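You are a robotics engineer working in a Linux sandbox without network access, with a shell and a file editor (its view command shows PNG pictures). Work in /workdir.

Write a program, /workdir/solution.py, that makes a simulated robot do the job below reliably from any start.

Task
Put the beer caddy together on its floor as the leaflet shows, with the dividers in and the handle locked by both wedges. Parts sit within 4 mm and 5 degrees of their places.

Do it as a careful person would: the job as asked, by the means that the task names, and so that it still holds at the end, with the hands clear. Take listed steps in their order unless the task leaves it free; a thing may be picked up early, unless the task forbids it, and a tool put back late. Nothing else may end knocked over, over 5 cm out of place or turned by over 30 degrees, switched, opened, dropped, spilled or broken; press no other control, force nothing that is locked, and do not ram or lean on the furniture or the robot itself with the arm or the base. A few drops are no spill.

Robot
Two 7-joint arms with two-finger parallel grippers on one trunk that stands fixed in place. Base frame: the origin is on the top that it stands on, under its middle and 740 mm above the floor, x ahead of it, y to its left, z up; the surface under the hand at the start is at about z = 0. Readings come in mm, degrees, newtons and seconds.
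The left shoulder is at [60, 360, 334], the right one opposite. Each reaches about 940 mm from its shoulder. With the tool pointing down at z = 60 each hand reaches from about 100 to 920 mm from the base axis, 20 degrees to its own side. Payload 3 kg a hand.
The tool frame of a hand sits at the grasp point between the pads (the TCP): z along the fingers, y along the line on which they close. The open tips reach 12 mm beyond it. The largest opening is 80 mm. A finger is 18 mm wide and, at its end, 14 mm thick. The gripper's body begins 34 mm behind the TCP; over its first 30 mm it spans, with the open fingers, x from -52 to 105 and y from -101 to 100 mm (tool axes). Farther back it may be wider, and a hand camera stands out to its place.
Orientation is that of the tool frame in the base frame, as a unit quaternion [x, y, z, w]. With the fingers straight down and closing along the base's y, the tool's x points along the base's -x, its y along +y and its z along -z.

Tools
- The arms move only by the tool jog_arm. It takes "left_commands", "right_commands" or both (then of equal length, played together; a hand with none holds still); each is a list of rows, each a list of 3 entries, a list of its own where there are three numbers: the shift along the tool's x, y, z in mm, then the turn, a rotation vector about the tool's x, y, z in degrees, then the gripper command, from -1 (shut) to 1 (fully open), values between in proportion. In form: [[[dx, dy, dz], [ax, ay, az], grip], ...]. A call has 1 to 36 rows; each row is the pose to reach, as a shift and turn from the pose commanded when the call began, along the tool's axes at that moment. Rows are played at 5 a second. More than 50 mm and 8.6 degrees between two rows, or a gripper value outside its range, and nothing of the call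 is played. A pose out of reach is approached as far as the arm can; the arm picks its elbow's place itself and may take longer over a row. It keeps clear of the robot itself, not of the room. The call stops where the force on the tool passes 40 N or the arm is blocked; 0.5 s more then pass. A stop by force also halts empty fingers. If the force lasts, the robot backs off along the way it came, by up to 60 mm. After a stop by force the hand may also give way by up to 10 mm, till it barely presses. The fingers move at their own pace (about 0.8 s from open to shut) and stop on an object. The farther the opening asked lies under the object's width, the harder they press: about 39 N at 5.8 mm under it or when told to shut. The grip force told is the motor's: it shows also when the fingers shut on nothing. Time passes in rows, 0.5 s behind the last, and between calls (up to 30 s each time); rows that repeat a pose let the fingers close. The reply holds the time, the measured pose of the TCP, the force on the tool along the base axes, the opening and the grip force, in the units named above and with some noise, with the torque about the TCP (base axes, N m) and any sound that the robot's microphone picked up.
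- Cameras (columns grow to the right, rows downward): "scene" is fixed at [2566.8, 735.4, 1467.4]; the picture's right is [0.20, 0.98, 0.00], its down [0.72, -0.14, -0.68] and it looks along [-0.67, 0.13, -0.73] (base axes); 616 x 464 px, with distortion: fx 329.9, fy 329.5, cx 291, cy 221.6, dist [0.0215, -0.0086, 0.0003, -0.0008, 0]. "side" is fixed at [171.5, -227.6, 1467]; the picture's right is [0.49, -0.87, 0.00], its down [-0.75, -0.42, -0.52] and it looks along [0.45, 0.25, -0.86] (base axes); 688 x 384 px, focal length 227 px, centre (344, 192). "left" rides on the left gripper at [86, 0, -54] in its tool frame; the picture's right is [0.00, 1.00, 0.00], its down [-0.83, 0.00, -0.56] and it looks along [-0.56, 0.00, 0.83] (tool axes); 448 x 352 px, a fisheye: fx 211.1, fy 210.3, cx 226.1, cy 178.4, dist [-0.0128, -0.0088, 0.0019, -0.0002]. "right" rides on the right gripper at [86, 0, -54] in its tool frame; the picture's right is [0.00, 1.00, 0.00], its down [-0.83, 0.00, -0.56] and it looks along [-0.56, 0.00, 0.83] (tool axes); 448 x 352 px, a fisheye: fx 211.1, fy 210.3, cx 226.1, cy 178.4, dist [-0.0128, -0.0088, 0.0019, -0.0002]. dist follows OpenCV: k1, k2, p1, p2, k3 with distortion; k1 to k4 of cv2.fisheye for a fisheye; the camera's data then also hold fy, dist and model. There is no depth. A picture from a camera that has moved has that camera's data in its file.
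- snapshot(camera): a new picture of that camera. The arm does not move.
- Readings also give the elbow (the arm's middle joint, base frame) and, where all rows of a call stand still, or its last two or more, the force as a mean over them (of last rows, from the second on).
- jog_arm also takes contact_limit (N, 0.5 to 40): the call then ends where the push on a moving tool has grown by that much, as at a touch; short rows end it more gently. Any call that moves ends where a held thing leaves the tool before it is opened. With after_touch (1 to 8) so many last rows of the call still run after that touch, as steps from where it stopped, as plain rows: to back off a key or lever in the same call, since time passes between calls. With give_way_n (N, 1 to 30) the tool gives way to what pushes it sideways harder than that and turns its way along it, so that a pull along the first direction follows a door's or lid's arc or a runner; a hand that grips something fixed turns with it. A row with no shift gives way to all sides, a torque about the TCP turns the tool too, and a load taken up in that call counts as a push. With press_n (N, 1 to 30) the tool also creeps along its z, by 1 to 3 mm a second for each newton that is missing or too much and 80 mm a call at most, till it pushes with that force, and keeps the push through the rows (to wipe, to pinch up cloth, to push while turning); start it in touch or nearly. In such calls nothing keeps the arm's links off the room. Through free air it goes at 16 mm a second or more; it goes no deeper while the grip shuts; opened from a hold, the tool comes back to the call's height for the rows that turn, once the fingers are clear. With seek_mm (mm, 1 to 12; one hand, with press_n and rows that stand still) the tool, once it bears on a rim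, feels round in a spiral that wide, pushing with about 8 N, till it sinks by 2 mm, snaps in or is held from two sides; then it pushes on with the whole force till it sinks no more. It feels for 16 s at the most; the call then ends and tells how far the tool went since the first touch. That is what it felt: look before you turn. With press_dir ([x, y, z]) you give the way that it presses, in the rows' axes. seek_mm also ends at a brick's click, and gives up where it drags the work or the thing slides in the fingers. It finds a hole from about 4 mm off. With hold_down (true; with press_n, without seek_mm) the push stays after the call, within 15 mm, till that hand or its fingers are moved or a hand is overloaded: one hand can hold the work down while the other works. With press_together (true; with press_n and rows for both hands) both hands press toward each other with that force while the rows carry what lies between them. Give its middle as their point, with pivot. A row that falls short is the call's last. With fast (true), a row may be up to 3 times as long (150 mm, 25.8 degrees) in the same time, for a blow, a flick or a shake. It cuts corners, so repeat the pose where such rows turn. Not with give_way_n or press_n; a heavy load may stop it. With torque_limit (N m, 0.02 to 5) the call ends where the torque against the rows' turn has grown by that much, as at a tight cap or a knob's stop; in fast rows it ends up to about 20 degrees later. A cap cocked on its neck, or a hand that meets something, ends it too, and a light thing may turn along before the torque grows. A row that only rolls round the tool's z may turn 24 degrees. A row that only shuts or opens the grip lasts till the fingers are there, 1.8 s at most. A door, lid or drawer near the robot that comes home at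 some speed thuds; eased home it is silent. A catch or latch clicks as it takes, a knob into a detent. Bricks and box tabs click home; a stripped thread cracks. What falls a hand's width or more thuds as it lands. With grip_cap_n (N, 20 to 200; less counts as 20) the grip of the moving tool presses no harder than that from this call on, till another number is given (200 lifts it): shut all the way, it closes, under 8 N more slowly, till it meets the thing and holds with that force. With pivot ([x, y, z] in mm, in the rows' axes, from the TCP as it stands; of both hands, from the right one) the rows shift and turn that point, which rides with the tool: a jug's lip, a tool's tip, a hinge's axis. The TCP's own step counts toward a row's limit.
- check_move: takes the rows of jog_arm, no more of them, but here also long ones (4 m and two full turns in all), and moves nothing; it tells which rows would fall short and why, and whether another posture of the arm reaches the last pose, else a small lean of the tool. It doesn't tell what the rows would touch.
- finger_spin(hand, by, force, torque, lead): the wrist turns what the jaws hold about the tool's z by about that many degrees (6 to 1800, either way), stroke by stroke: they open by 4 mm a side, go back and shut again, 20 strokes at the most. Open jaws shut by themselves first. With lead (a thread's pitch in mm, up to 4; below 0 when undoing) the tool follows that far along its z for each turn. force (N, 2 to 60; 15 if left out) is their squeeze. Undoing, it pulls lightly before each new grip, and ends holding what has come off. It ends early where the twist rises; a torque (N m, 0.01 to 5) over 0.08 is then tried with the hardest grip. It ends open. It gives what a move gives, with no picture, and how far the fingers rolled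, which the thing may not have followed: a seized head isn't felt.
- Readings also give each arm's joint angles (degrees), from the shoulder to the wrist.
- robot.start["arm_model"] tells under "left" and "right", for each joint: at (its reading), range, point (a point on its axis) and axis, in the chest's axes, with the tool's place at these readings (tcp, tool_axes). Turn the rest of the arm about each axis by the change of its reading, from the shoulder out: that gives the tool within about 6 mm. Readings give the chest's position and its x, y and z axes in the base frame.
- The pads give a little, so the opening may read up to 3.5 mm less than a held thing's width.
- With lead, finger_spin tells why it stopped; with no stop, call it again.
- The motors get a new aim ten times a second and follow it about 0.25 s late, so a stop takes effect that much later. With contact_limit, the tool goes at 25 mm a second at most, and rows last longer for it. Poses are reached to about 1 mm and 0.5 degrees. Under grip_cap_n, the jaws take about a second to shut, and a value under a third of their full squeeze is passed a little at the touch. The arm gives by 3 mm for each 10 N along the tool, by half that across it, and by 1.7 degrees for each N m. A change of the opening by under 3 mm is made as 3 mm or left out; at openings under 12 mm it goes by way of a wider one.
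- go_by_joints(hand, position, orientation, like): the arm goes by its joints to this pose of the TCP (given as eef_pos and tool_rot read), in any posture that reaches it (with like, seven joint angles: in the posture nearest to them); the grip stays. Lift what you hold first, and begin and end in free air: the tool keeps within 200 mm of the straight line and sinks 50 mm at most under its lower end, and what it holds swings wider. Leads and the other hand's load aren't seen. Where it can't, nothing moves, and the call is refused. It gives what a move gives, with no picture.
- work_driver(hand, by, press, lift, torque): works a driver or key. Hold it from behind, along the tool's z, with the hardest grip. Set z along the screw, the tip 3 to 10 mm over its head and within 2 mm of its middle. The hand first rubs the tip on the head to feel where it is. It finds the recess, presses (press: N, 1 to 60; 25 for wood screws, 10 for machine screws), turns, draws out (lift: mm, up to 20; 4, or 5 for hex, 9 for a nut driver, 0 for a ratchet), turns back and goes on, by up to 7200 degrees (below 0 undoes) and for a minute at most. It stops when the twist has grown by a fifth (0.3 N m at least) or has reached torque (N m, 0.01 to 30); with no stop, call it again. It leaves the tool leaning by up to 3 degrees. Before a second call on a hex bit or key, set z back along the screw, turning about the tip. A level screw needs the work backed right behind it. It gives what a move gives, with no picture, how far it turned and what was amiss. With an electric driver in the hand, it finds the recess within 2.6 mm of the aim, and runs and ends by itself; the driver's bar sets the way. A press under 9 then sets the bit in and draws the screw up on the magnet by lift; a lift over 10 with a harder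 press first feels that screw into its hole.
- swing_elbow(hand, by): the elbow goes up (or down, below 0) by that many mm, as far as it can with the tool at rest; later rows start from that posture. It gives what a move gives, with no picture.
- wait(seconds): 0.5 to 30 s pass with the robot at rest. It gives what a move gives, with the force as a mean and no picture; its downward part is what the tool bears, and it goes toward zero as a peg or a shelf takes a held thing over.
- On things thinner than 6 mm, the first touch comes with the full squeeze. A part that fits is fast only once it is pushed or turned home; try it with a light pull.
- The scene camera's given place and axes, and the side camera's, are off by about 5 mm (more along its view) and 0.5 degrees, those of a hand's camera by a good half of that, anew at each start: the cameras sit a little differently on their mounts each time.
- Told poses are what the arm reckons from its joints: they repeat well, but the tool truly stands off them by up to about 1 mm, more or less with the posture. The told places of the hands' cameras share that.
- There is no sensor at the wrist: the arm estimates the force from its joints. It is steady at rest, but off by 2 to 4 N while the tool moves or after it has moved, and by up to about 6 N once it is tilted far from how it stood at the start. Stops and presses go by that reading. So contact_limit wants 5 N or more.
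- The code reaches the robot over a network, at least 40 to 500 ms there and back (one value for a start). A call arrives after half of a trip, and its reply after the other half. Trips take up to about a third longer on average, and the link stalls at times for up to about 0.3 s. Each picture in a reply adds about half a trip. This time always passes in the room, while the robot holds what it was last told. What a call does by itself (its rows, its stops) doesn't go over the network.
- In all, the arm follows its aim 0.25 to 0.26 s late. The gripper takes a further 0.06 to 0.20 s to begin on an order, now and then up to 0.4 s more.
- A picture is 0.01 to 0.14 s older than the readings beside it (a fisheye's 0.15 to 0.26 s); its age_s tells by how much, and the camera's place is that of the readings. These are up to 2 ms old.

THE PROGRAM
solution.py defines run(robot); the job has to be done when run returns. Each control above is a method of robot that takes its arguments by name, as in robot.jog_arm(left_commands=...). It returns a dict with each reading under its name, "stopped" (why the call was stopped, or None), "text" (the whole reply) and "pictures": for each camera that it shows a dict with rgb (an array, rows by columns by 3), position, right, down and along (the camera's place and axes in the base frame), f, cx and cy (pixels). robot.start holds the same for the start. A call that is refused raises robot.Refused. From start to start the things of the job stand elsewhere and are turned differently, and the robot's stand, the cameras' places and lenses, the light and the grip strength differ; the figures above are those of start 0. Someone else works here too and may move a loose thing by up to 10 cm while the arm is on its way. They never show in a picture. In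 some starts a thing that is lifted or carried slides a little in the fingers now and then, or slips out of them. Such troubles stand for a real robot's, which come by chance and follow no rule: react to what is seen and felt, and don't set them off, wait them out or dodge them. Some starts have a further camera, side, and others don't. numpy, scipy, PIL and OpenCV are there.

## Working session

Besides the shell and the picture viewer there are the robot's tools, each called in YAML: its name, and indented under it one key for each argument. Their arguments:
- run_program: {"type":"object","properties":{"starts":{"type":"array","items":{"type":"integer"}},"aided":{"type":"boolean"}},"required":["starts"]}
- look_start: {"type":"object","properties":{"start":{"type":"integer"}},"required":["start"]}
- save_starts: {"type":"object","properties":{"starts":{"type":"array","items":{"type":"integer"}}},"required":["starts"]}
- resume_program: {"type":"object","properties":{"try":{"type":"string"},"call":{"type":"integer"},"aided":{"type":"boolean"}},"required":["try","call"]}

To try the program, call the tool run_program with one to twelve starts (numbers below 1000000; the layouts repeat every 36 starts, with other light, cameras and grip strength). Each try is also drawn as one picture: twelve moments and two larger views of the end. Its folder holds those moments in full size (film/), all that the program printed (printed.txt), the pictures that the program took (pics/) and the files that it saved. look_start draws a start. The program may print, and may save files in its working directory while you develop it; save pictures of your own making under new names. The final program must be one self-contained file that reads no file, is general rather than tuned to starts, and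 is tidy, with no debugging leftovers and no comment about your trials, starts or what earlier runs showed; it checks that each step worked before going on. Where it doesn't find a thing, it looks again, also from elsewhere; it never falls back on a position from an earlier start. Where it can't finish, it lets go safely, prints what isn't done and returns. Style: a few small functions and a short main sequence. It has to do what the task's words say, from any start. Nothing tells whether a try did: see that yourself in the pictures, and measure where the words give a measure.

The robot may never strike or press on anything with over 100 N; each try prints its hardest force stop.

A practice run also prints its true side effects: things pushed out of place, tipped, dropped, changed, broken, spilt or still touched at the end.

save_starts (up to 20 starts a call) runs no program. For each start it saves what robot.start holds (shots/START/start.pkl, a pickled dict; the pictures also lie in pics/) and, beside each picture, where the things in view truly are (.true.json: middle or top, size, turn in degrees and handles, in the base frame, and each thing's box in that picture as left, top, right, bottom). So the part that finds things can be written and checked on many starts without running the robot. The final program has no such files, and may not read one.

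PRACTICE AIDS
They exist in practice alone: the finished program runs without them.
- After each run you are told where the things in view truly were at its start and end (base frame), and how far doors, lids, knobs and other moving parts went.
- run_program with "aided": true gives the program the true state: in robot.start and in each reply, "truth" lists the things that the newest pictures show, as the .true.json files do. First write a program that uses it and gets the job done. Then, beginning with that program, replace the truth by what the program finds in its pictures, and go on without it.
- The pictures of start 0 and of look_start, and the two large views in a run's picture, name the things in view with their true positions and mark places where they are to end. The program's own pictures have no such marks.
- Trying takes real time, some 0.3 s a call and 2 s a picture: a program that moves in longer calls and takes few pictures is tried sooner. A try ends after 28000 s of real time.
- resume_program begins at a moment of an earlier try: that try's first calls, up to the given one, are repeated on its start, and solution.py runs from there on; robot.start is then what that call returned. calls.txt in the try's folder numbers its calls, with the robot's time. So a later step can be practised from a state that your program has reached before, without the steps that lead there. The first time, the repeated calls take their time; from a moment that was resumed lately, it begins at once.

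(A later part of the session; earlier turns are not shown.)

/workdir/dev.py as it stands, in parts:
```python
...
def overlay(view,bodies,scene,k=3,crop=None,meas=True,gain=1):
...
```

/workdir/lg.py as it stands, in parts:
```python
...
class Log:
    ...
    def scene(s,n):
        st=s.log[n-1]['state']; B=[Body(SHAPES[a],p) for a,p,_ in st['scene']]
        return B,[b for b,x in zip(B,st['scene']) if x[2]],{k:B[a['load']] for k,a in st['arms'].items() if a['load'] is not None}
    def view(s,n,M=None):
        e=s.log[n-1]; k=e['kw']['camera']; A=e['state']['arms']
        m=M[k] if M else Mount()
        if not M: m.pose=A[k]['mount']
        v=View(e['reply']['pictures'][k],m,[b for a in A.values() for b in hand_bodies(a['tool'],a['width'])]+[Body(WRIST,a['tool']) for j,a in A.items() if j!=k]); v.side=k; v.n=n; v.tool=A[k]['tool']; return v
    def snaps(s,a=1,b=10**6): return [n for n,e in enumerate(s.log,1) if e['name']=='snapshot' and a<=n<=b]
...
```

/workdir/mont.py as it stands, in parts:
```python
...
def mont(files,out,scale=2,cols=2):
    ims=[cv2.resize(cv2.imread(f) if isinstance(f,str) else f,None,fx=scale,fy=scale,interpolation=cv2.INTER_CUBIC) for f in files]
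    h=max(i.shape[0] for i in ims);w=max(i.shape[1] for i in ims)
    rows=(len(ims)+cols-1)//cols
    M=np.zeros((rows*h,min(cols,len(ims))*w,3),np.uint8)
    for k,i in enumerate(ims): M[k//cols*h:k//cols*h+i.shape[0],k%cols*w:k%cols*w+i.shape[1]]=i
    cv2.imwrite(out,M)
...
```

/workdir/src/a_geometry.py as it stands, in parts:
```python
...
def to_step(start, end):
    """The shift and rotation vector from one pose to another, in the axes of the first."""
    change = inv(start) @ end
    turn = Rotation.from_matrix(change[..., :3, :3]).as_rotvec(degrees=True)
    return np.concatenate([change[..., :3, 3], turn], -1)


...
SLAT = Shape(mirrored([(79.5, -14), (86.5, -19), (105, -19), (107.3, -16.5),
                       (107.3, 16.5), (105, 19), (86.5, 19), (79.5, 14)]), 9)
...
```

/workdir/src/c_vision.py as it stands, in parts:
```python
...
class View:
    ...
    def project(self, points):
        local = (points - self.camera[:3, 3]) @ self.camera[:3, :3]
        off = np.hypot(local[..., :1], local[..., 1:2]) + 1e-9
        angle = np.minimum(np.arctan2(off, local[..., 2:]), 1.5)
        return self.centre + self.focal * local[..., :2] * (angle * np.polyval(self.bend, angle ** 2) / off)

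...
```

```bash
cd /workdir && cat t_fake.py fake.py f2.sh; cat t_rm.py
```

```text
from fake import *
import dev,traceback,os
def desc(h):
    g=h.grasp; back=-g[:3,2]
    return f'{h.arm.side[0]} c{h.cost:.1f} u{g[0,3]:.0f} lean{np.degrees(np.arcsin(h.pose[:2,:3]@back)).round()} cam{(h.pose[:2,:3]@g[:3,0]).round()}'
dev.Arm.look=dev.Arm.settle=lambda s:None; dev.Job.check=lambda *a:0; dev.settle_on=lambda b,p,*a:setattr(b,'pose',p[0]); _pr=Job.press; Job.press=lambda s,p:_pr(s,p) or True; dev.fit=lambda *a,**k:None; dev.support=lambda *a:1; dev.best_match=lambda sh,p,*a:Body(sh,p[len(p)//2]); dev.Job.look_again=lambda s:None; dev.Job.measure=lambda *a,**k:None; dev.print=lambda *a,**k:print(*a) if a[0]=='TROUBLE' else None
Job.retry=lambda s,a,*d:a(*d)
_p,_i=Job.pick,Job.insert
def pick(s,h): print('   pick',h.part.place[:2],desc(h),end=' | '); return _p(s,h)
def ins(s,h,st): print('put',desc(h),end=' | '); return _i(s,h,st)
Job.pick,Job.insert=pick,ins
_f=Arm.face
def face(s,pose,target,*a,**k):
    _f(s,pose,target,*a,**k); d=(s.tool@CAMERA_IN_TOOL)[:3,3]-pose[:3]@(*target,1); print(f'eye {norm(d):.0f} az{np.degrees(np.arctan2(d[1],d[0])):.0f} sl{np.degrees(np.arccos(unit(d)[2])):.0f}',end=' | ')
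Arm.face=face
_r=Arm.route
def route(s,g,m=25):
    r=_r(s,g,m)
    if not len(r) and m==25: print('noroute',end=' ')
    if 0: Q=np.array([s.joints,g]); print('\n   noroute',s.side,s.room(Q),Q.round().tolist(),s.chain.forward(Q)[0][:,:3,3].round().tolist())
    return r
Arm.route=route
_t=Arm.travel
def trav(s,g,*a):
    try: _t(s,g,*a)
    except Trouble:
        Q=np.array([s.joints,g]); print('\n   room',s.room(Q),len(s.stations(Q)),Q.round(),s.chain.forward(Q)[0][:,:3,3].round(),'other',s.other.tool[:3,3].round()); raise
Arm.travel=trav
for n in map(int,sys.argv[1:]):
    R=Fake(n); J=Job(R); J.scene+=true_bodies(truth(n)); J.floor=[b for b in J.scene if b.shape is FLOOR][0]; J.built.append(J.floor)
    if not any(b.shape is LEAFLET for b in J.scene): J.scene.append(Body(LEAFLET,frame(598,J.floor.place[1]-247,138,rx=30.2)))
    print('=====',n)
    for a in J.arms: a.move(frame(z=max(450-a.aim[2,3],0))@a.aim,stride=40)
    J.right.park(); J.left.park()
    for k,st in [(-1,LAY_READY)]+list(enumerate(STEPS)):
        if 'NOSLAT' in os.environ and st.shape is SLAT:
            p=next(b for b in J.scene if b.shape is SLAT and b not in J.built); p.pose=J.floor.pose@st.goals[0]; J.built.append(p); continue
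        t0=time.time(); print(k,st.name,end='')
        try: J.mount(st)
        except Trouble as e:
            print('\n   TROUBLE',e,[f.name for f in traceback.extract_tb(e.__traceback__)][2:])
            p=next((a.load for a in J.arms if a.load),None) or next((b for b in J.scene if b.shape is st.shape and b not in J.built and len(J.built)<k+2),None)
            for a in J.arms: a.load=None; a.ahead=[]
            if p and k>=0: J.homes[p]=p.pose=J.floor.pose@st.goals[0]; J.built.append(p)
            for a in J.arms: a.read(R.put(a.side,a.chain.postures(frame(380,a.chain.shoulder[1],470,rx=180,rz=180)[None])[1][0])); a.aim=a.tool; a.fingers(80)
        print(f'{time.time()-t0:.0f}s robot {R.t:.0f}',flush=True)
# kinematic stand-in for the robot: checks planning offline
from dev import *
from tr import truth
class Fake:
    class Refused(Exception): pass
    def __init__(s,n):
        s.start=pickle.load(open(f'/workdir/shots/{n}/start.pkl','rb')); s.r=dict(s.start); s.ch={k:Chain(s.start,k) for k in('left','right')}; s.t=0; s.log=[]
        s.q={k:np.array(s.start[k+'_joint angles']) for k in s.ch}; s.held=9
    def put(s,k,q):
        s.q[k]=q; T=s.ch[k].forward(q[None])[0][0]; s.r.update({k+'_eef_pos':T[:3,3],k+'_tool_rot':Rotation.from_matrix(T[:3,:3]).as_quat(),k+'_joint angles':q,'stopped':None}); return dict(s.r)
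    def go_by_joints(s,hand,position,orientation,like):
        s.t+=.9+abs(like-s.q[hand]).max()/42; s.log.append((hand[0],np.round(position).astype(int).tolist())); return s.put(hand,np.array(like))
    def jog_arm(s,**kw):
        k='left' if 'left_commands' in kw else 'right'; q=s.q[k]; T=s.ch[k].forward(q[None])[0][0]
        for a,b,g in kw[k+'_commands']:
            n,ok=s.ch[k].solve((T@from_step(a+b))[None],q,1); s.t+=.2
            if not ok[0]: print('   !! unreachable row',k); break
            q=n[0]
        s.r[k+'_grip_width']=max(s.held,(g+1)*40); s.t+=.7
        return s.put(k,q)
    def snapshot(s,camera): return s.start
def from_log(run,n):
    from lg import Log,SHAPES
    L=Log(run); st=L.log[n-1]['state']; R=Fake(int(run.split('start')[1])%36); J=Job(R)
    for nme,p,built in st['scene']:
        b=Body(SHAPES[nme],np.array(p)); J.scene.append(b)
        if built: J.built.append(b)
        if nme=='FLOOR': J.floor=b
    J.homes.update({J.scene[k]:p for k,p in st['homes'].items()})
    for a in J.arms:
        d=st['arms'][a.side]; R.r[a.side+'_grip_width']=d['width']; a.read(R.put(a.side,d['joints'])); a.tool=d['tool']; a.aim=d['aim']; a.mount.pose=d['mount']; a.opening=d['opening']
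        if d['load'] is not None: a.load=J.scene[d['load']]; a.grip=d['grip']
    return J,L
#!/bin/bash
(timeout 560 python t_fake.py $1 > tmp/fa.txt 2>&1 &  timeout 560 python t_fake.py $2 > tmp/fb.txt 2>&1; wait); cat tmp/fa.txt tmp/fb.txt | sed 's/\.\([] ]\)/\1/g; s/  */ /g' | cut -c1-200
# replay of in-hand measurements
from lg import *
from fake import Fake
import io,contextlib
src=open('t_e.py').read(); exec(src[src.index('def streak'):src.index('for run')])
def job_at(L,n,R):
    st=L.log[n-1]['state']; J=Job(R)
    for nme,p,built in st['scene']:
        b=Body(SHAPES[nme],np.array(p)); J.scene.append(b)
        if built: J.built.append(b)
        if nme=='FLOOR': J.floor=b
    J.homes.update({J.scene[k]:p for k,p in st['homes'].items()})
    for a in J.arms:
        d=st['arms'][a.side]; a.width=d['width']; a.joints=d['joints']; a.tool=d['tool']; a.aim=d['aim']; a.mount.pose=d['mount']; a.opening=d['opening']
        if d['load'] is not None: a.load=J.scene[d['load']]; a.grip=d['grip']
    return J
def scores(body,poses,views,scene):
    change = poses[-1] @ inv(poses[0]) - np.eye(4); out=[]
    for pose in poses:
        points, rates, offsets, sharp = readings(Body(body.shape, pose), views, set(scene) - {body})
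        w=np.minimum((placed(change, points) * rates).sum(1) ** 2,1)
        out.append((w@((np.abs(offsets) < 0.6)*np.minimum(sharp / 0.07, 1)**2),w.sum()))
    return np.array(out)
def sequences(run):
    L=Log(run); R=Fake(int(run.split('start')[1])%36)
    for n in L.snaps():
        e=L.log[n-1]; k=e['kw']['camera']; A=e['state']['arms'][k]
        if 'measure' not in e['where'] or A['load'] is None or n==len(L.log): continue
        J=job_at(L,n,R); arm=J.left if k=='left' else J.right
        first=any(L.log[j]['name']=='go_by_joints' for j in (n-3,))
        V=[L.view(n),L.view(n+1)]; J.look=lambda *a:V
        yield n,J,arm,V,first,(k,A['load'])
if __name__=='__main__':
  rows=[]
  for run in sys.argv[2:]:
    last=None
    for n,J,arm,V,first,key in sequences(run):
        part=arm.load; g,on=streak(V[0],part,arm.tool); c=np.nan; logged=arm.grip
        if last and last[0]==key:
            o=on&last[2]; c=g[o]@last[1][o]/(norm(g[o])*norm(last[1][o])+1e-9)
            if not first: arm.grip=last[3]
        grasp=squared(inv(arm.grip)); part.pose=exp=arm.tool@inv(grasp); J.watch(arm); others=set(J.scene)-{part}
        play=np.r_[1,1,1,0.05+np.abs(grasp[:3,1])]; firm=np.r_[0.25+0.75*np.abs(grasp[:3,1]),0.05+0.15*np.abs(grasp[:3,1])]
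        moved=Body(part.shape,part.pose); fit(V,[moved],others,{moved:play},(4,3,2,1.5,1)); fit(V,[part],others,{part:firm},(2,1.5,1))
        s0,s1=support(part,V,others),support(moved,V,others)
        if s1<.7:
            x, z, turn = combinations(range(-24, 25, 3), range(-24, 25, 3), both(*range(0, 19, 3)))
            grips = np.r_[frame(x, 0, z, ry=turn) @ inv(grasp), inv(grasp) @ frame(x=range(-100, 101, 2))]
            grips = grips[part.shape.distance(inv(grips)[:, :3, 3]) < 11]
            with contextlib.redirect_stdout(io.StringIO()): moved=best_match(part.shape, arm.tool @ grips, V, others, play, [FLIP] * (part.shape is WEDGE),s1+.08) or moved
            s1=support(moved,V,others)
        sc=scores(part,np.array([part.pose,moved.pose]),V,others); d=to_step(part.pose,moved.pose); far=norm(moved.skin-part.skin).max()
        gain=100*np.diff(sc[:,0]/(sc[:,1]+8))[0]; take=gain>17
        rows.append((run,n,SN[part.shape],first,c,s0,s1,gain,sc[0,1],far,d,take,to_step(exp,part.pose)))
        if take: part.pose=moved.pose
        fit(V, J.built + [part], J.scene, {part: firm} | {view: ARM_ERROR for view in V}, (1, 1))
        last=(key,g,on,inv(arm.tool)@part.pose)
    pickle.dump(rows,open(sys.argv[1],'wb'))
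```

```bash
cd /workdir; for r in 013_start0 014_start2 015_start4 017_start10 017_start12 017_start15 019_start22 019_start54; do echo "=== $r"; grep -n -B4 -A7 "left the tool" runs/$r/printed.txt | cut -c1-170 | sed 's/  */ /g'; done | head -150
```

```text
=== 013_start0
90-placed [ 1.0 0.3 -0.8 0.2 0.0 0.2] 0.77
91-== step 6 slat call 391 clock 819.2 cpu 133
92-pick left [ 744.3 -111.1 23.3] support 0.91 moved [-1.1 -0.5 0.2 -0.2 0.0 -0.1]
93-width 8.5 force [0.4 0.0 2.5]
94: #398 stopped in row 8 (left hand): the held thing left the tool; the commanded pose is now the measured one
95-ount
96- self.pick(hold)
97- ~~~~~~~~~^^^^^^
98- File "solution.py", line 1016, in pick
99- arm.move(LIFT @ arm.aim, stride=6)
100- ~~~~~~~~^^^^^^^^^^^^^^^^^^^^^^^^^^
101- File "solution.py", line 652, in move
=== 014_start2
13-placed [ 0.8 0.4 0.7 -0.3 0.6 -0.2] 0.82 []
14-== step 1 end panel call 80 clock 157.4 cpu 48
15-pick left [ 269.7 -299.5 145.5] support 0.92 moved [-0.6 0.5 0.1 -0.2 -0.0 0.2]
16-width 11.8 force [ 1.7 -0.9 0.1]
17: #88 stopped in row 7 (left hand): the held thing left the tool; the commanded pose is now the measured one
18-TROUBLE the part slipped out of the fingers
19-again [ 577.6 -404.5 136.7] 0.99
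20-again [ 269.4 -300.7 144.6] 0.8
21-again [556.6 -29.4 7.8] 0.98
22-again [ 743.5 -110.4 23.7] 0.84
23-again [ 781.2 -110.1 24.1] 0.89
24-again [ 376.1 -110.0 22.6] 0.93
=== 015_start4
14-placed [ 0.8 0.2 0.6 -0.2 0.6 -0.2] 0.74 []
15-== step 1 end panel call 86 clock 168.1 cpu 37
16-[0.91] pick left [ 270.1 -300.1 145.7] moved [-0.1 1.1 0.0 -0.2 0.0 -0.1]
17-width 12.0 force [-1.1 0.5 1.7]
18: #94 stopped in row 7 (left hand): the held thing left the tool; the commanded pose is now the measured one
19-TROUBLE the part slipped out of the fingers
20-again [ 582.9 -408.3 136.7] 0.99
21-again [ 269.4 -299.4 146.1] 0.84
22-again [555.2 -21.8 7.8] 0.98
23-again [ 375.6 -109.8 22.8] 0.95
24-again [ 337.7 -109.6 23.5] 0.95
25-again [ 781.3 -109.4 23.1] 0.89
=== 017_start10
19-placed [-0.0 0.6 0.2 -0.1 0.3 -0.1] 0.71 []
20-== step 1 end panel call 107 clock 182.2 cpu 44
21-[0.92, 0.65] pick left [ 270.3 -299.4 145.7] moved [-0.3 -0.3 0.0 0.0 -0.0 0.3]
22-width 12.0 force [-1.1 -1.8 0.1]
23: #115 stopped in row 9 (left hand): the held thing left the tool; the commanded pose is now the measured one
24-TROUBLE the part slipped out of the fingers
25-again [ 270.7 -301.2 145.7] 0.25
26-again [ 224.9 -120.1 50.8] 0.7
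27-[0.72, 0.64, 0.63] [0.92, 0.63] pick left [ 269.3 -319.2 144.4] moved [-0.1 0.3 0.0 -0.2 -0.0 -0.0]
28-width 12.0 force [-0.4 0.0 0.5]
29-in hand 0.79 [-1.0 0.4 0.6 -0.1 -0.4 0.0]
30-in hand 0.85 [-0.3 -0.4 0.7 -0.1 0.2 -0.0]
=== 017_start12
104-placed [-0.0 -0.0 -0.4 -1.0 -0.1 0.2] 0.77 [0.0 0.0]
105-== step 6 slat call 423 clock 702.9 cpu 159
106-[0.85, 0.85] pick right [ 819.1 -110.3 23.9] moved [-0.3 -1.5 0.0 0.1 -0.0 0.2]
107-width 8.6 force [ 2.7 -5.1 0.7]
108: #431 stopped in row 7 (right hand): the held thing left the tool; the commanded pose is now the measured one
109-TROUBLE the part slipped out of the fingers
110-again [ 818.4 -114.1 23.7] 0.87
111-again [ 228.0 -119.8 51.1] 0.59
112-[0.87, 0.87] pick right [ 300.1 -109.9 23.4] moved [-0.3 0.7 0.3 -0.1 -0.0 -0.0]
113- #468 stopped in row 2 (right hand): the force on the tool changed by as much as was asked; the commanded pose now lies on the row's line, as far along as the tool g
114-TROUBLE the fingers missed the part
115-again [ 228.1 -119.3 51.0] 0.64
--
154-REFUSED go_by_joints it found no way there; nothing moved
155-REFUSED go_by_joints it found no way there; nothing moved
156-REFUSED go_by_joints it found no way there; nothing moved
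157-TROUBLE the left arm may not go there
158: #698 heard: thud stopped (right hand): the held thing left the tool; the commanded pose is now the measured one
159-TROUBLE the part slipped out of the fingers
160-Stopped because the part slipped out of the fingers. Not done: slat, long divider, short divider, short divider, handle, wedge, wedge.
161-cpu 249 
162-----------------------------------------------------------------------------------------------------------------------------------------------------------------------
=== 017_start15
75-placed [-0.5 0.4 -0.3 0.1 -0.2 -0.1] 0.77 [-1.1 -1.1]
76-== step 4 slat call 284 clock 464.3 cpu 102
77-[0.9, 0.9] pick left [ 743.3 -110.2 23.3] moved [-0.1 -0.7 0.2 0.1 0.0 0.0]
78-width 8.6 force [1.2 1.6 1.2]
79: #292 stopped in row 8 (left hand): the held thing left the tool; the commanded pose is now the measured one
80-TROUBLE the part slipped out of the fingers
81-again [ 742.6 -106.3 23.3] 0.92
82-again [ 223.5 -120.0 50.8] 0.64
83-again [ 729.9 -285.1 35.9] 0.62
84-[0.89, 0.89] pick left [ 742.6 -106.3 23.3] moved [-0.0 -1.1 0.1 0.1 -0.0 -0.1]
85-width 8.6 force [-0.3 1.5 0.3]
86-[0.35, 0.33, 0.26] in hand 0.64 [ 0.9 -2.1 -2.3 -0.0 -0.5 0.0]
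--
98-placed [ 0.6 0.2 -0.7 0.0 0.1 -0.0] 0.77 [-0.6 -1.1]
99-== step 5 slat call 379 clock 629.3 cpu 129
100-[0.85, 0.85] pick left [ 781.1 -110.2 23.5] moved [ 0.0 -0.8 -0.1 0.0 -0.0 0.1]
101-width 8.6 force [-0.2 1.2 2.2]
102: #386 stopped in row 8 (left hand): the held thing left the tool; the commanded pose is now the measured one
103-TROUBLE the part slipped out of the fingers
104-again [ 223.8 -120.2 50.8] 0.58
105-again [ 388.8 -284.6 35.8] 0.57
106-again [ 730.6 -285.3 36.0] 0.6
107-[0.77, 0.77, 0.77] pick left [ 781.9 -110.1 23.5] moved [ 0.0 0.8 0.0 0.1 -0.0 -0.1]
108-width 9.0 force [2.2 0.5 1.2]
109: #425 stopped in row 7 (left hand): the held thing left the tool; the commanded pose is now the measured one
110-TROUBLE the part slipped out of the fingers
111-again [ 223.7 -120.4 50.8] 0.63
112-again [ 920.6 -131.1 50.3] 0.68
113-again [ 730.2 -285.9 36.0] 0.55
114-[0.77, 0.77, 0.77] pick left [ 781.1 -110.1 23.5] moved [ 0.0 0.1 -0.0 0.0 0.0 0.3]
115-width 8.6 force [-0.5 1.1 1.2]
116-[0.28, 0.28, 0.24] in hand 0.44 [ 2.8 -2.3 -0.0 -0.0 -2.0 -0.0]
=== 019_start22
2-FOUND [('FLOOR', 559.6, -164.9, 9.0), ('LEAFLET', 622.0, -404.6, 136.9), ('PANEL', 269.4, -299.4, 145.2), ('PANEL', 849.2, -300.7, 145.4), ('HANDLE', 562.5, -34.6, 9.0)
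3-== step -1 handle call 52 clock 88.9 cpu 41
4-[0.95, 0.95] pick left [562.5 -34.6 9.0] moved [ 0.1 0.8 0.1 0.0 -0.1 -0.1]
5-width 19.5 force [0.6 1.2 0.8]
6: #60 stopped in row 7 (left hand): the held thing left the tool; the commanded pose is now the measured one
7-TROUBLE the part slipped out of the fingers
8-again [ 224.0 -119.3 51.9] 0.71
9-again [ 920.4 -131.0 48.6] 0.81
10-again [ 388.5 -283.9 35.7] 0.79
11-again [ 729.1 -285.2 36.0] 0.72
12-[0.95, 0.95] pick left [562.5 -33.8 9.1] moved [-0.0 -0.4 -0.0 -0.0 0.0 -0.7]
13-width 19.5 force [-0.7 0.2 2.4]
--
114-placed [-0.6 -0.5 -0.3 -1.2 0.1 -0.1] 0.8 [-0.6 0.0]
115-== step 6 slat call 423 clock 776.3 cpu 208
116-[0.89, 0.89] pick right [ 819.0 -110.6 23.7] moved [-0.4 -0.6 0.0 -0.0 0.0 0.3]
117-width 8.6 force [-0.1 1.2 -0.6]
118: #432 stopped (right hand): the held thing left the tool; the commanded pose is now the measured one
119-TROUBLE the part slipped out of the fingers
120-again [ 822.4 -114.2 74.1] 0.16
121-again [ 223.4 -119.4 52.0] 0.73
122-again [ 873.3 -131.2 48.2] 0.77
123-again [ 919.7 -131.1 48.4] 0.72
124-again [ 388.5 -284.4 35.7] 0.75
125-again [ 729.3 -284.7 35.9] 0.61
=== 019_start54
181-placed [ 0.1 0.1 0.5 0.0 0.2 -0.1] 0.73 [1.7 1.1]
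182-== step 7 slat call 631 clock 1145.0 cpu 399
183-[0.84, 0.84] pick right [ 819.5 -212.0 23.8] moved [ 0.1 0.9 0.1 -0.0 -0.0 0.0]
184-width 8.4 force [-0.2 -0.1 -2.6]
185: #641 stopped in row 8 (right hand): the held thing left the tool; the commanded pose is now the measured one
186-TROUBLE the part slipped out of the fingers
187-again [550.1 -70.3 8.9] 0.94
188-again [ 222.5 -219.4 51.9] 0.61
189-again [ 875.3 -231.7 49.9] 0.79
190-again [ 921.4 -231.9 48.9] 0.61
191-again [ 731.0 -385.8 35.9] 0.61
192-again [ 390.1 -385.4 35.7] 0.73
```

```bash
cd /workdir && sed -n 182,260p runs/019_start54/printed.txt | cut -c1-190 | sed 's/  */ /g' | grep -v "^again" | head -50; echo; sed -n 118,140p runs/019_start22/printed.txt | cut -c1-190 | sed 's/  */ /g' | grep -v "^again" | head -8; cat lg.py | head -50; cat t_z.py
```

```text
== step 7 slat call 631 clock 1145.0 cpu 399
[0.84, 0.84] pick right [ 819.5 -212.0 23.8] moved [ 0.1 0.9 0.1 -0.0 -0.0 0.0]
width 8.4 force [-0.2 -0.1 -2.6]
 #641 stopped in row 8 (right hand): the held thing left the tool; the commanded pose is now the measured one
TROUBLE the part slipped out of the fingers
[0.92, 0.92] pick right [ 818.6 -212.0 23.9] moved [ 0.1 -0.9 -0.1 0.1 0.0 -0.0]
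width 8.2 force [-0.7 0.0 -0.5]
in hand 0.79 [-0.3 -0.4 -0.9 -0.0 -0.2 0.0]
REFUSED go_by_joints it found no way there; nothing moved
REFUSED go_by_joints it found no way there; nothing moved
width 8.5 force [-0.7 -1.2 1.1]
in hand 0.83 [ 0.8 -0.8 0.5 0.0 -0.3 -0.5]
in hand 0.8 [ 0.2 0.1 -0.1 -0.0 -0.1 -0.0]
stop [ 0.0 0.0 88.0] nudge [0.0 0.0 0.0] True [-0.4 -0.3 1.1] lag -0.2 sway [-0.6 2.2] off [ 0.4 0.2 -0.5 -0.2 -0.2 -0.1]
in hand 0.75 [-0.5 0.5 0.1 -0.0 0.1 0.0]
stop [ 0.0 0.0 51.0] nudge [0.0 0.0 0.0] True [-0.7 -1.0 0.9] lag 0.8 sway [-0.6 -3.3] off [-0.4 0.6 0.5 -0.2 -0.2 -0.0]
in hand 0.76 [-1.1 -0.1 0.3 0.0 -0.0 0.0]
stop [ 0.0 0.0 34.0] nudge [0.0 0.0 0.0] True [ 0.5 0.2 -0.9] lag 0.8 sway [-0.6 -3.3] off [-1.3 0.4 0.5 -0.2 -0.2 -0.0]
in hand 0.72 [-0.8 -0.2 -0.5 -0.0 0.0 0.0]
stop [ 0.0 0.0 -0.5] nudge [0.0 0.0 0.0] True [-2.5 -0.2 0.0] lag 0.4 sway [-0.6 -2.7] off [-0.9 0.0 0.1 -0.2 -0.1 -0.0]
placed [-0.3 -0.5 -0.6 -0.8 -0.2 0.0] 0.84 [-0.6 1.1]
== step 8 long divider call 728 clock 1304.5 cpu 424
[0.46, 0.44, 0.28] pick left [ 222.5 -219.4 51.9] moved [-0.5 -4.5 0.1 0.1 -0.0 0.1]
width 4.6 force [3.9 0.0 1.5]
[0.7, 0.7, 0.68] in hand 0.7 [-0.2 -0.1 -0.3 0.0 -0.5 0.0]
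[0.53, 0.35, 0.33] in hand 0.53 [-0.1 -0.0 -0.3 0.0 0.2 -0.0]
stop [ 0.0 0.0 130.0] nudge [0.0 0.0 0.0] True [-1.9 -0.6 -1.2] lag -0.4 sway [-0.6 -1.7] off [-0.1 -0.2 -0.6 -0.1 0.1 0.2]
[0.4, 0.37, 0.32] in hand 0.45 [ 0.3 0.1 0.1 -0.0 0.5 0.0]
stop [ 0.0 0.0 14.0] nudge [0.0 0.0 0.0] True [-1.4 0.1 0.4] lag 0.6 sway [-0.6 -1.7] off [0.4 0.5 0.3 0.2 0.1 0.2]
[0.53, 0.31, 0.25] in hand 0.52 [ 0.7 -0.1 0.3 0.0 -0.2 0.0]
stop [2.0 0.0 5.5] nudge [0.0 0.0 0.0] True [-1.2 -1.2 0.3] lag 0.9 sway [-0.6 -1.7] off [ 0.1 0.4 0.7 0.2 -0.1 0.2]
[0.62, 0.56, 0.3] in hand 0.62 [-0.3 -0.2 -0.1 -0.0 -0.0 -0.0]
stop [ 0.0 0.0 -0.5] nudge [0.0 0.0 0.0] True [-0.1 -0.5 3.2] lag 1.2 sway [-0.6 -1.7] off [-0.1 -0.1 1.0 -0.1 0.1 0.1]
placed [ 0.8 0.9 -0.3 -0.2 -0.2 -0.3] 0.12 [-0.6 -0.6]
TROUBLE there is no room to push the part home
[0.16, 0.16, 0.16] [0.1] TROUBLE no long divider is in sight
[0.12, 0.07, 0.07] [0.13, 0.12, 0.12] TROUBLE no long divider is in sight
[0.12, 0.1, 0.09] [0.12, 0.11, 0.1] TROUBLE no long divider is in sight
[0.09, 0.09, 0.08] [0.12, 0.11, 0.11] TROUBLE no long divider is in sight
Stopped because no long divider is in sight. Not done: long divider, short divider, short divider, handle, wedge, wedge.
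cpu 504 
----------------------------------------------------------------------------------------------------------------------------------------------------------------------------------------------

 #432 stopped (right hand): the held thing left the tool; the commanded pose is now the measured one
TROUBLE the part slipped out of the fingers
[0.69, 0.67, 0.67] [0.89, 0.89] pick left [ 300.1 -109.8 23.4] moved [-0.0 0.4 0.0 0.0 0.0 -0.1]
width 8.6 force [-0.5 -0.1 2.3]
in hand 0.8 [-0.6 1.0 0.7 -0.0 -0.5 -0.0]
width 8.6 force [-2.5 -0.4 1.9]
in hand 0.8 [-0.0 0.1 1.6 0.2 -0.0 -0.0]
in hand 0.75 [-0.4 0.0 -0.3 -0.0 -0.1 0.0]
from dev import *
SHAPES = dict(FLOOR=FLOOR, LEAFLET=LEAFLET, PANEL=PANEL, SLAT=SLAT, LONG=LONG, SHORT=SHORT, HANDLE=HANDLE, WEDGE=WEDGE)
class Log:
    def __init__(s,run):
        s.dir=glob.glob(f'/workdir/runs/{run}')[0]; d=pickle.load(open(s.dir+'/log.pkl','rb')); s.log=d['log']; s.marks=d['marks']
    def scene(s,n):
        st=s.log[n-1]['state']; B=[Body(SHAPES[a],p) for a,p,_ in st['scene']]
        return B,[b for b,x in zip(B,st['scene']) if x[2]],{k:B[a['load']] for k,a in st['arms'].items() if a['load'] is not None}
    def view(s,n,M=None):
        e=s.log[n-1]; k=e['kw']['camera']; A=e['state']['arms']
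        m=M[k] if M else Mount()
        if not M: m.pose=A[k]['mount']
        v=View(e['reply']['pictures'][k],m,[b for a in A.values() for b in hand_bodies(a['tool'],a['width'])]+[Body(WRIST,a['tool']) for j,a in A.items() if j!=k]); v.side=k; v.n=n; v.tool=A[k]['tool']; return v
    def snaps(s,a=1,b=10**6): return [n for n,e in enumerate(s.log,1) if e['name']=='snapshot' and a<=n<=b]
    def show(s,a,b):
        for n in range(a,min(b,len(s.log))+1):
            e=s.log[n-1]; r=e.get('reply',{}); kw=e['kw']
            if e['name']=='snapshot': print(n,'snap',kw['camera']); continue
            k=kw.get('hand') or ('left' if 'left_commands' in kw else 'right')
            if not r: print(n,e['name'],'REFUSED',np.round(kw.get('like',0))); continue
            print(n,'/'.join(e['where'][-3:]),k[0],r['clock'],np.round(r[k+'_eef_pos'],1),'q',np.round(r[k+'_joint angles']).astype(int),'F',np.array(r[k+'_contact_force']),'w',r[k+'_grip_width'],r[k+'_finger_force'],(r['stopped'] or '')[:40])
if __name__=='__main__':
    Log(sys.argv[1]).show(int(sys.argv[2]),int(sys.argv[3]))
def high(run):
    from tr import truth
    L=Log(run); M={'left':Mount(),'right':Mount()}; V=[L.view(n,M) for n in L.snaps()[:8]]
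    return V,M,true_bodies(truth(int(run.split('start')[1])%36))
# t_z.py SHAPE K SIZE RUN:n,n  -> zoomed raw + overlay around the nearest/held body
from lg import *
ims=[]; sh=SHAPES[sys.argv[1]]; k=int(sys.argv[2]); S=int(sys.argv[3])
for spec in sys.argv[4:]:
    run,ns=spec.split(':'); L=Log(run)
    for n in map(int,ns.split(',')):
        v=L.view(n); m=next(j for j in range(n,len(L.log)+1) if L.log[j-1]['name']!='snapshot' or j==len(L.log)); B,built,loads=L.scene(m)
        b=min((b for b in B if b.shape is sh),key=lambda b:(b not in loads.values(),norm(b.place-v.tool[:3,3])))
        c=v.project(b.place).astype(int).clip(S,(448-S,352-S)); crop=(c[0]-S,c[1]-S,c[0]+S,c[1]+S)
        ims+=[overlay(v,[],B,k,crop),overlay(v,[b]+built,B,k,crop)]; print(n,round(support(b,[v],B),2),len(v.edges(b,B)))
mont(ims,'tmp/m.png',1,4)
```

```bash
cd /workdir && python lg.py 019_start22 428 470 | cut -c1-150 | grep -v "^4[0-9]* .*settle" | head -50; sed -n 118,400p runs/019_start22/printed.txt | grep -n "pick\|TROUBLE\|again \[ *8[12]\|== step" | cut -c1-150 | head -40; ls runs/019_start22
```

```text
428 grab/move/jog r 790.1 [ 819.4 -240.    85.4] q [-11  62  21  66  20  56  78] F [-0.4  1.3  0.1] w 22.4 0.1 
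429 grab/move/jog r 793.1 [ 819.3 -205.5   35.7] q [-7 68 21 62 20 53 78] F [-0.2  1.1 -1.1] w 22.4 0.2 
430 fingers/move/jog r 794.2 [ 819.3 -205.5   35.6] q [-7 68 21 62 20 53 78] F [-0.1  1.2 -0.6] w 8.6 28.8 
431 pick/move/jog r 796.6 [ 819.3 -205.6   85.8] q [-8 62 21 66 20 55 80] F [-1.   1.2 -0.9] w 8.6 29.0 
432 go/swing/go_by_joints r 799.9 [ 808.  -179.7  150.7] q [-2 55 16 65 18 63 75] F [ -2.5   4.8 -11.4] w 0.0 20.1 stopped (right hand): the held thin
433 fingers/move/jog l 800.8 [497.2  80.5 292.5] q [ 28  -9   3 140  29  33 -62] F [-1.4 -1.   1.8] w 79.9 0.0 
434 go/swing/go_by_joints l 803.4 [429.9 225.4 818.6] q [ 20 -40   0 105   0  60 -45] F [ 1.9 -4.8  4.8] w 79.9 0.0 
435 fingers/move/jog l 805.0 [429.2 225.7 819.3] q [ 20 -40   0 105   0  60 -45] F [ 2.5 -4.   4.7] w 79.9 0.0 
436 fingers/move/jog r 806.2 [ 814.5 -183.7  171.9] q [-2 53 16 65 18 63 75] F [-0.4  1.4 -0.2] w 25.0 0.0 
437 swing/swing/go_by_joints r 808.6 [ 730.6 -264.8  568. ] q [-3  7 10 85  9 62 75] F [ 0.9  1.  -1.5] w 25.0 0.0 
438 swing/swing/go_by_joints r 810.9 [ 452.8 -360.1  820.3] q [ -1 -40   0 105   1  60  75] F [-0.7 -0.4 -1.3] w 25.0 0.0 
439 fingers/move/jog r 812.6 [ 453.1 -360.   820.1] q [ -1 -40   0 105   1  60  75] F [-0.8 -0.4 -1.3] w 80.0 0.1 
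440 go/swing/go_by_joints l 816.0 [668.1 -74.3 369. ] q [ 42  40 -11  54   8  85 -23] F [-0.4  0.9  0.1] w 79.9 0.0 
442 snap left
443 go/swing/go_by_joints l 820.4 [369.6 -35.4 385.1] q [ 51 -10   1 122   1  67 -49] F [-1.   0.6  0.4] w 79.9 0.1 
445 snap left
446 go/swing/go_by_joints l 823.8 [ 451.2 -112.1  391.6] q [ 51   9   2  99 -10  71 -94] F [ 0.5 -0.1  2. ] w 79.9 0.0 
448 snap left
449 go/swing/go_by_joints l 828.2 [429.6 225.6 819.4] q [ 20 -40   0 105   0  60 -45] F [ 1.6 -5.6  4.1] w 79.9 0.0 
450 go/swing/go_by_joints r 830.6 [ 317.5 -119.1  394.8] q [  9 -51  23 153  36  68 114] F [-1.   2.2 -0.3] w 80.0 0.0 
452 snap right
453 go/swing/go_by_joints r 836.4 [ 677.  -280.7  381.4] q [ 15  14  -8  92   0  77 -33] F [ 1.3  0.7 -0.3] w 80.0 0.0 
455 snap right
456 go/swing/go_by_joints r 841.9 [ 847.4 -253.   414.6] q [ -1  39   1  59  41  71 100] F [-1.3  1.2 -1.7] w 80.0 0.0 
458 snap right
459 go/swing/go_by_joints r 846.4 [ 453.3 -360.2  819.2] q [ -1 -40   0 105   1  60  99] F [-1.3  0.6 -1.5] w 80.0 0.1 
460 swing/swing/go_by_joints l 860.4 [470.  -35.2 469.5] q [ 42 -15  -4 128  60  42  -7] F [ 0.3 -0.6  2.1] w 79.9 0.0 
461 swing/swing/go_by_joints l 862.6 [299.8  20.6  84. ] q [ 65  10  -9 151 118  23  32] F [-1.   0.6  2.1] w 79.9 0.1 
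463 snap left
464 grab/move/jog l 865.4 [300.2  20.2  84.2] q [ 65  10  -9 151 118  23  32] F [-1.   0.6  2.4] w 21.7 0.1 
465 grab/move/jog l 868.5 [299.7 -14.4  35.7] q [ 69  22 -11 143 126  26  26] F [-0.4  0.1  2.3] w 21.7 0.1 
466 fingers/move/jog l 869.7 [299.7 -14.6  35.3] q [ 69  22 -11 143 127  26  26] F [-0.5 -0.1  2.3] w 8.6 28.9 
467 pick/move/jog l 872.2 [299.7 -14.1  85.7] q [ 68  13  -9 146 118  21  35] F [-1.7 -1.8  1.3] w 8.6 29.6 
468 go/swing/go_by_joints l 878.5 [401.8 -32.4 505.6] q [ 53 -26  -4 134  10  35  30] F [-0.9 -3.   2.4] w 8.6 29.1 
469 go/swing/go_by_joints l 879.9 [497.6 -91.9 534.4] q [ 46 -10  -1 121 -13  20  16] F [ 1.2 -4.   3. ] w 8.6 28.8 
470 go/swing/go_by_joints r 884.5 [ 350.1 -273.   642.6] q [ -2 -65   0 140  38  67 -18] F [-3.   0.1 -0.4] w 80.0 0.1 
2:TROUBLE the part slipped out of the fingers
3:again [ 822.4 -114.2   74.1] 0.16
9:[0.69, 0.67, 0.67] [0.89, 0.89] pick left [ 300.1 -109.8   23.4] moved [-0.0  0.4  0.0  0.0  0.0 -0.1]
23:== step 7 slat call 515 clock 950.9 cpu 245
24:[0.35, 0.35, 0.35] TROUBLE the part is no longer where it was seen
30:[0.64, 0.62, 0.62] [0.38, 0.24, 0.23] TROUBLE the part is no longer where it was seen
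36:[0.75, 0.7, 0.7] [0.34, 0.34, 0.34] TROUBLE the part is no longer where it was seen
42:[0.72, 0.72, 0.72] [0.37, 0.37, 0.37] TROUBLE the part is no longer where it was seen
48:[0.7, 0.63, 0.63] [0.39, 0.39, 0.23] TROUBLE the part is no longer where it was seen
calls.txt
film
film.png
log.pkl
pics
printed.txt
solution.py
```

```bash
cd /workdir && python - <<'E'
from lg import *
L=Log('019_start22')
print([ (n,L.log[n-1]['where'][-2]) for n in L.snaps(515,640)])
B,built,loads=L.scene(461)
for b in B:
    if b.shape is SLAT and b not in built: print(to_step(np.eye(4),b.pose))
ims=[]
pk=[n for n in L.snaps(515,640) if 'pick' in L.log[n-1]['where']]
for n in [440,455,458]+pk[:3]:
    v=L.view(n); c=v.project(np.array([820,-110,20.])).astype(int).clip(80,(448-80,352-80)); crop=(c[0]-80,c[1]-80,c[0]+80,c[1]+80)
    ims+=[overlay(v,[],B,3,crop)]
mont(ims,'tmp/m.png',1,3)
E
```

```text
[(515, 'look'), (519, 'look'), (529, 'look'), (532, 'look'), (535, 'look'), (539, 'look'), (542, 'look'), (545, 'look'), (550, 'look'), (560, 'look'), (563, 'look'), (566, 'look'), (570, 'look'), (573, 'look'), (576, 'look'), (581, 'look'), (592, 'look'), (595, 'look'), (598, 'look'), (602, 'look'), (605, 'look'), (608, 'look'), (613, 'look'), (623, 'look'), (626, 'look'), (629, 'look'), (635, 'look'), (638, 'look')]
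[ 300.12 -109.8    23.38   -0.07    0.06   89.97]
[ 807.39 -114.13   11.52   -0.01    0.02   91.03]Traceback (most recent call last):
  File "<stdin>", line 10, in <module>
  File "/workdir/lg.py", line 10, in view
    e=s.log[n-1]; k=e['kw']['camera']; A=e['state']['arms']
                    ~~~~~~~^^^^^^^^^^
KeyError: 'camera'
```

```bash
cd /workdir && python - <<'E'
from lg import *
L=Log('019_start22')
B,built,loads=L.scene(461)
ims=[]
pk=[n for n in L.snaps(515,640) if 'pick' in L.log[n-1]['where']]
print(pk)
for n in [442,455,458]+pk[:3]:
    v=L.view(n); c=v.project(np.array([820,-110,20.])).astype(int).clip(80,(448-80,352-80)); crop=(c[0]-80,c[1]-80,c[0]+80,c[1]+80)
    ims+=[overlay(v,[],B,3,crop)]
mont(ims,'tmp/m.png',1,3)
E
```

```text
[519, 550, 581, 613]
```

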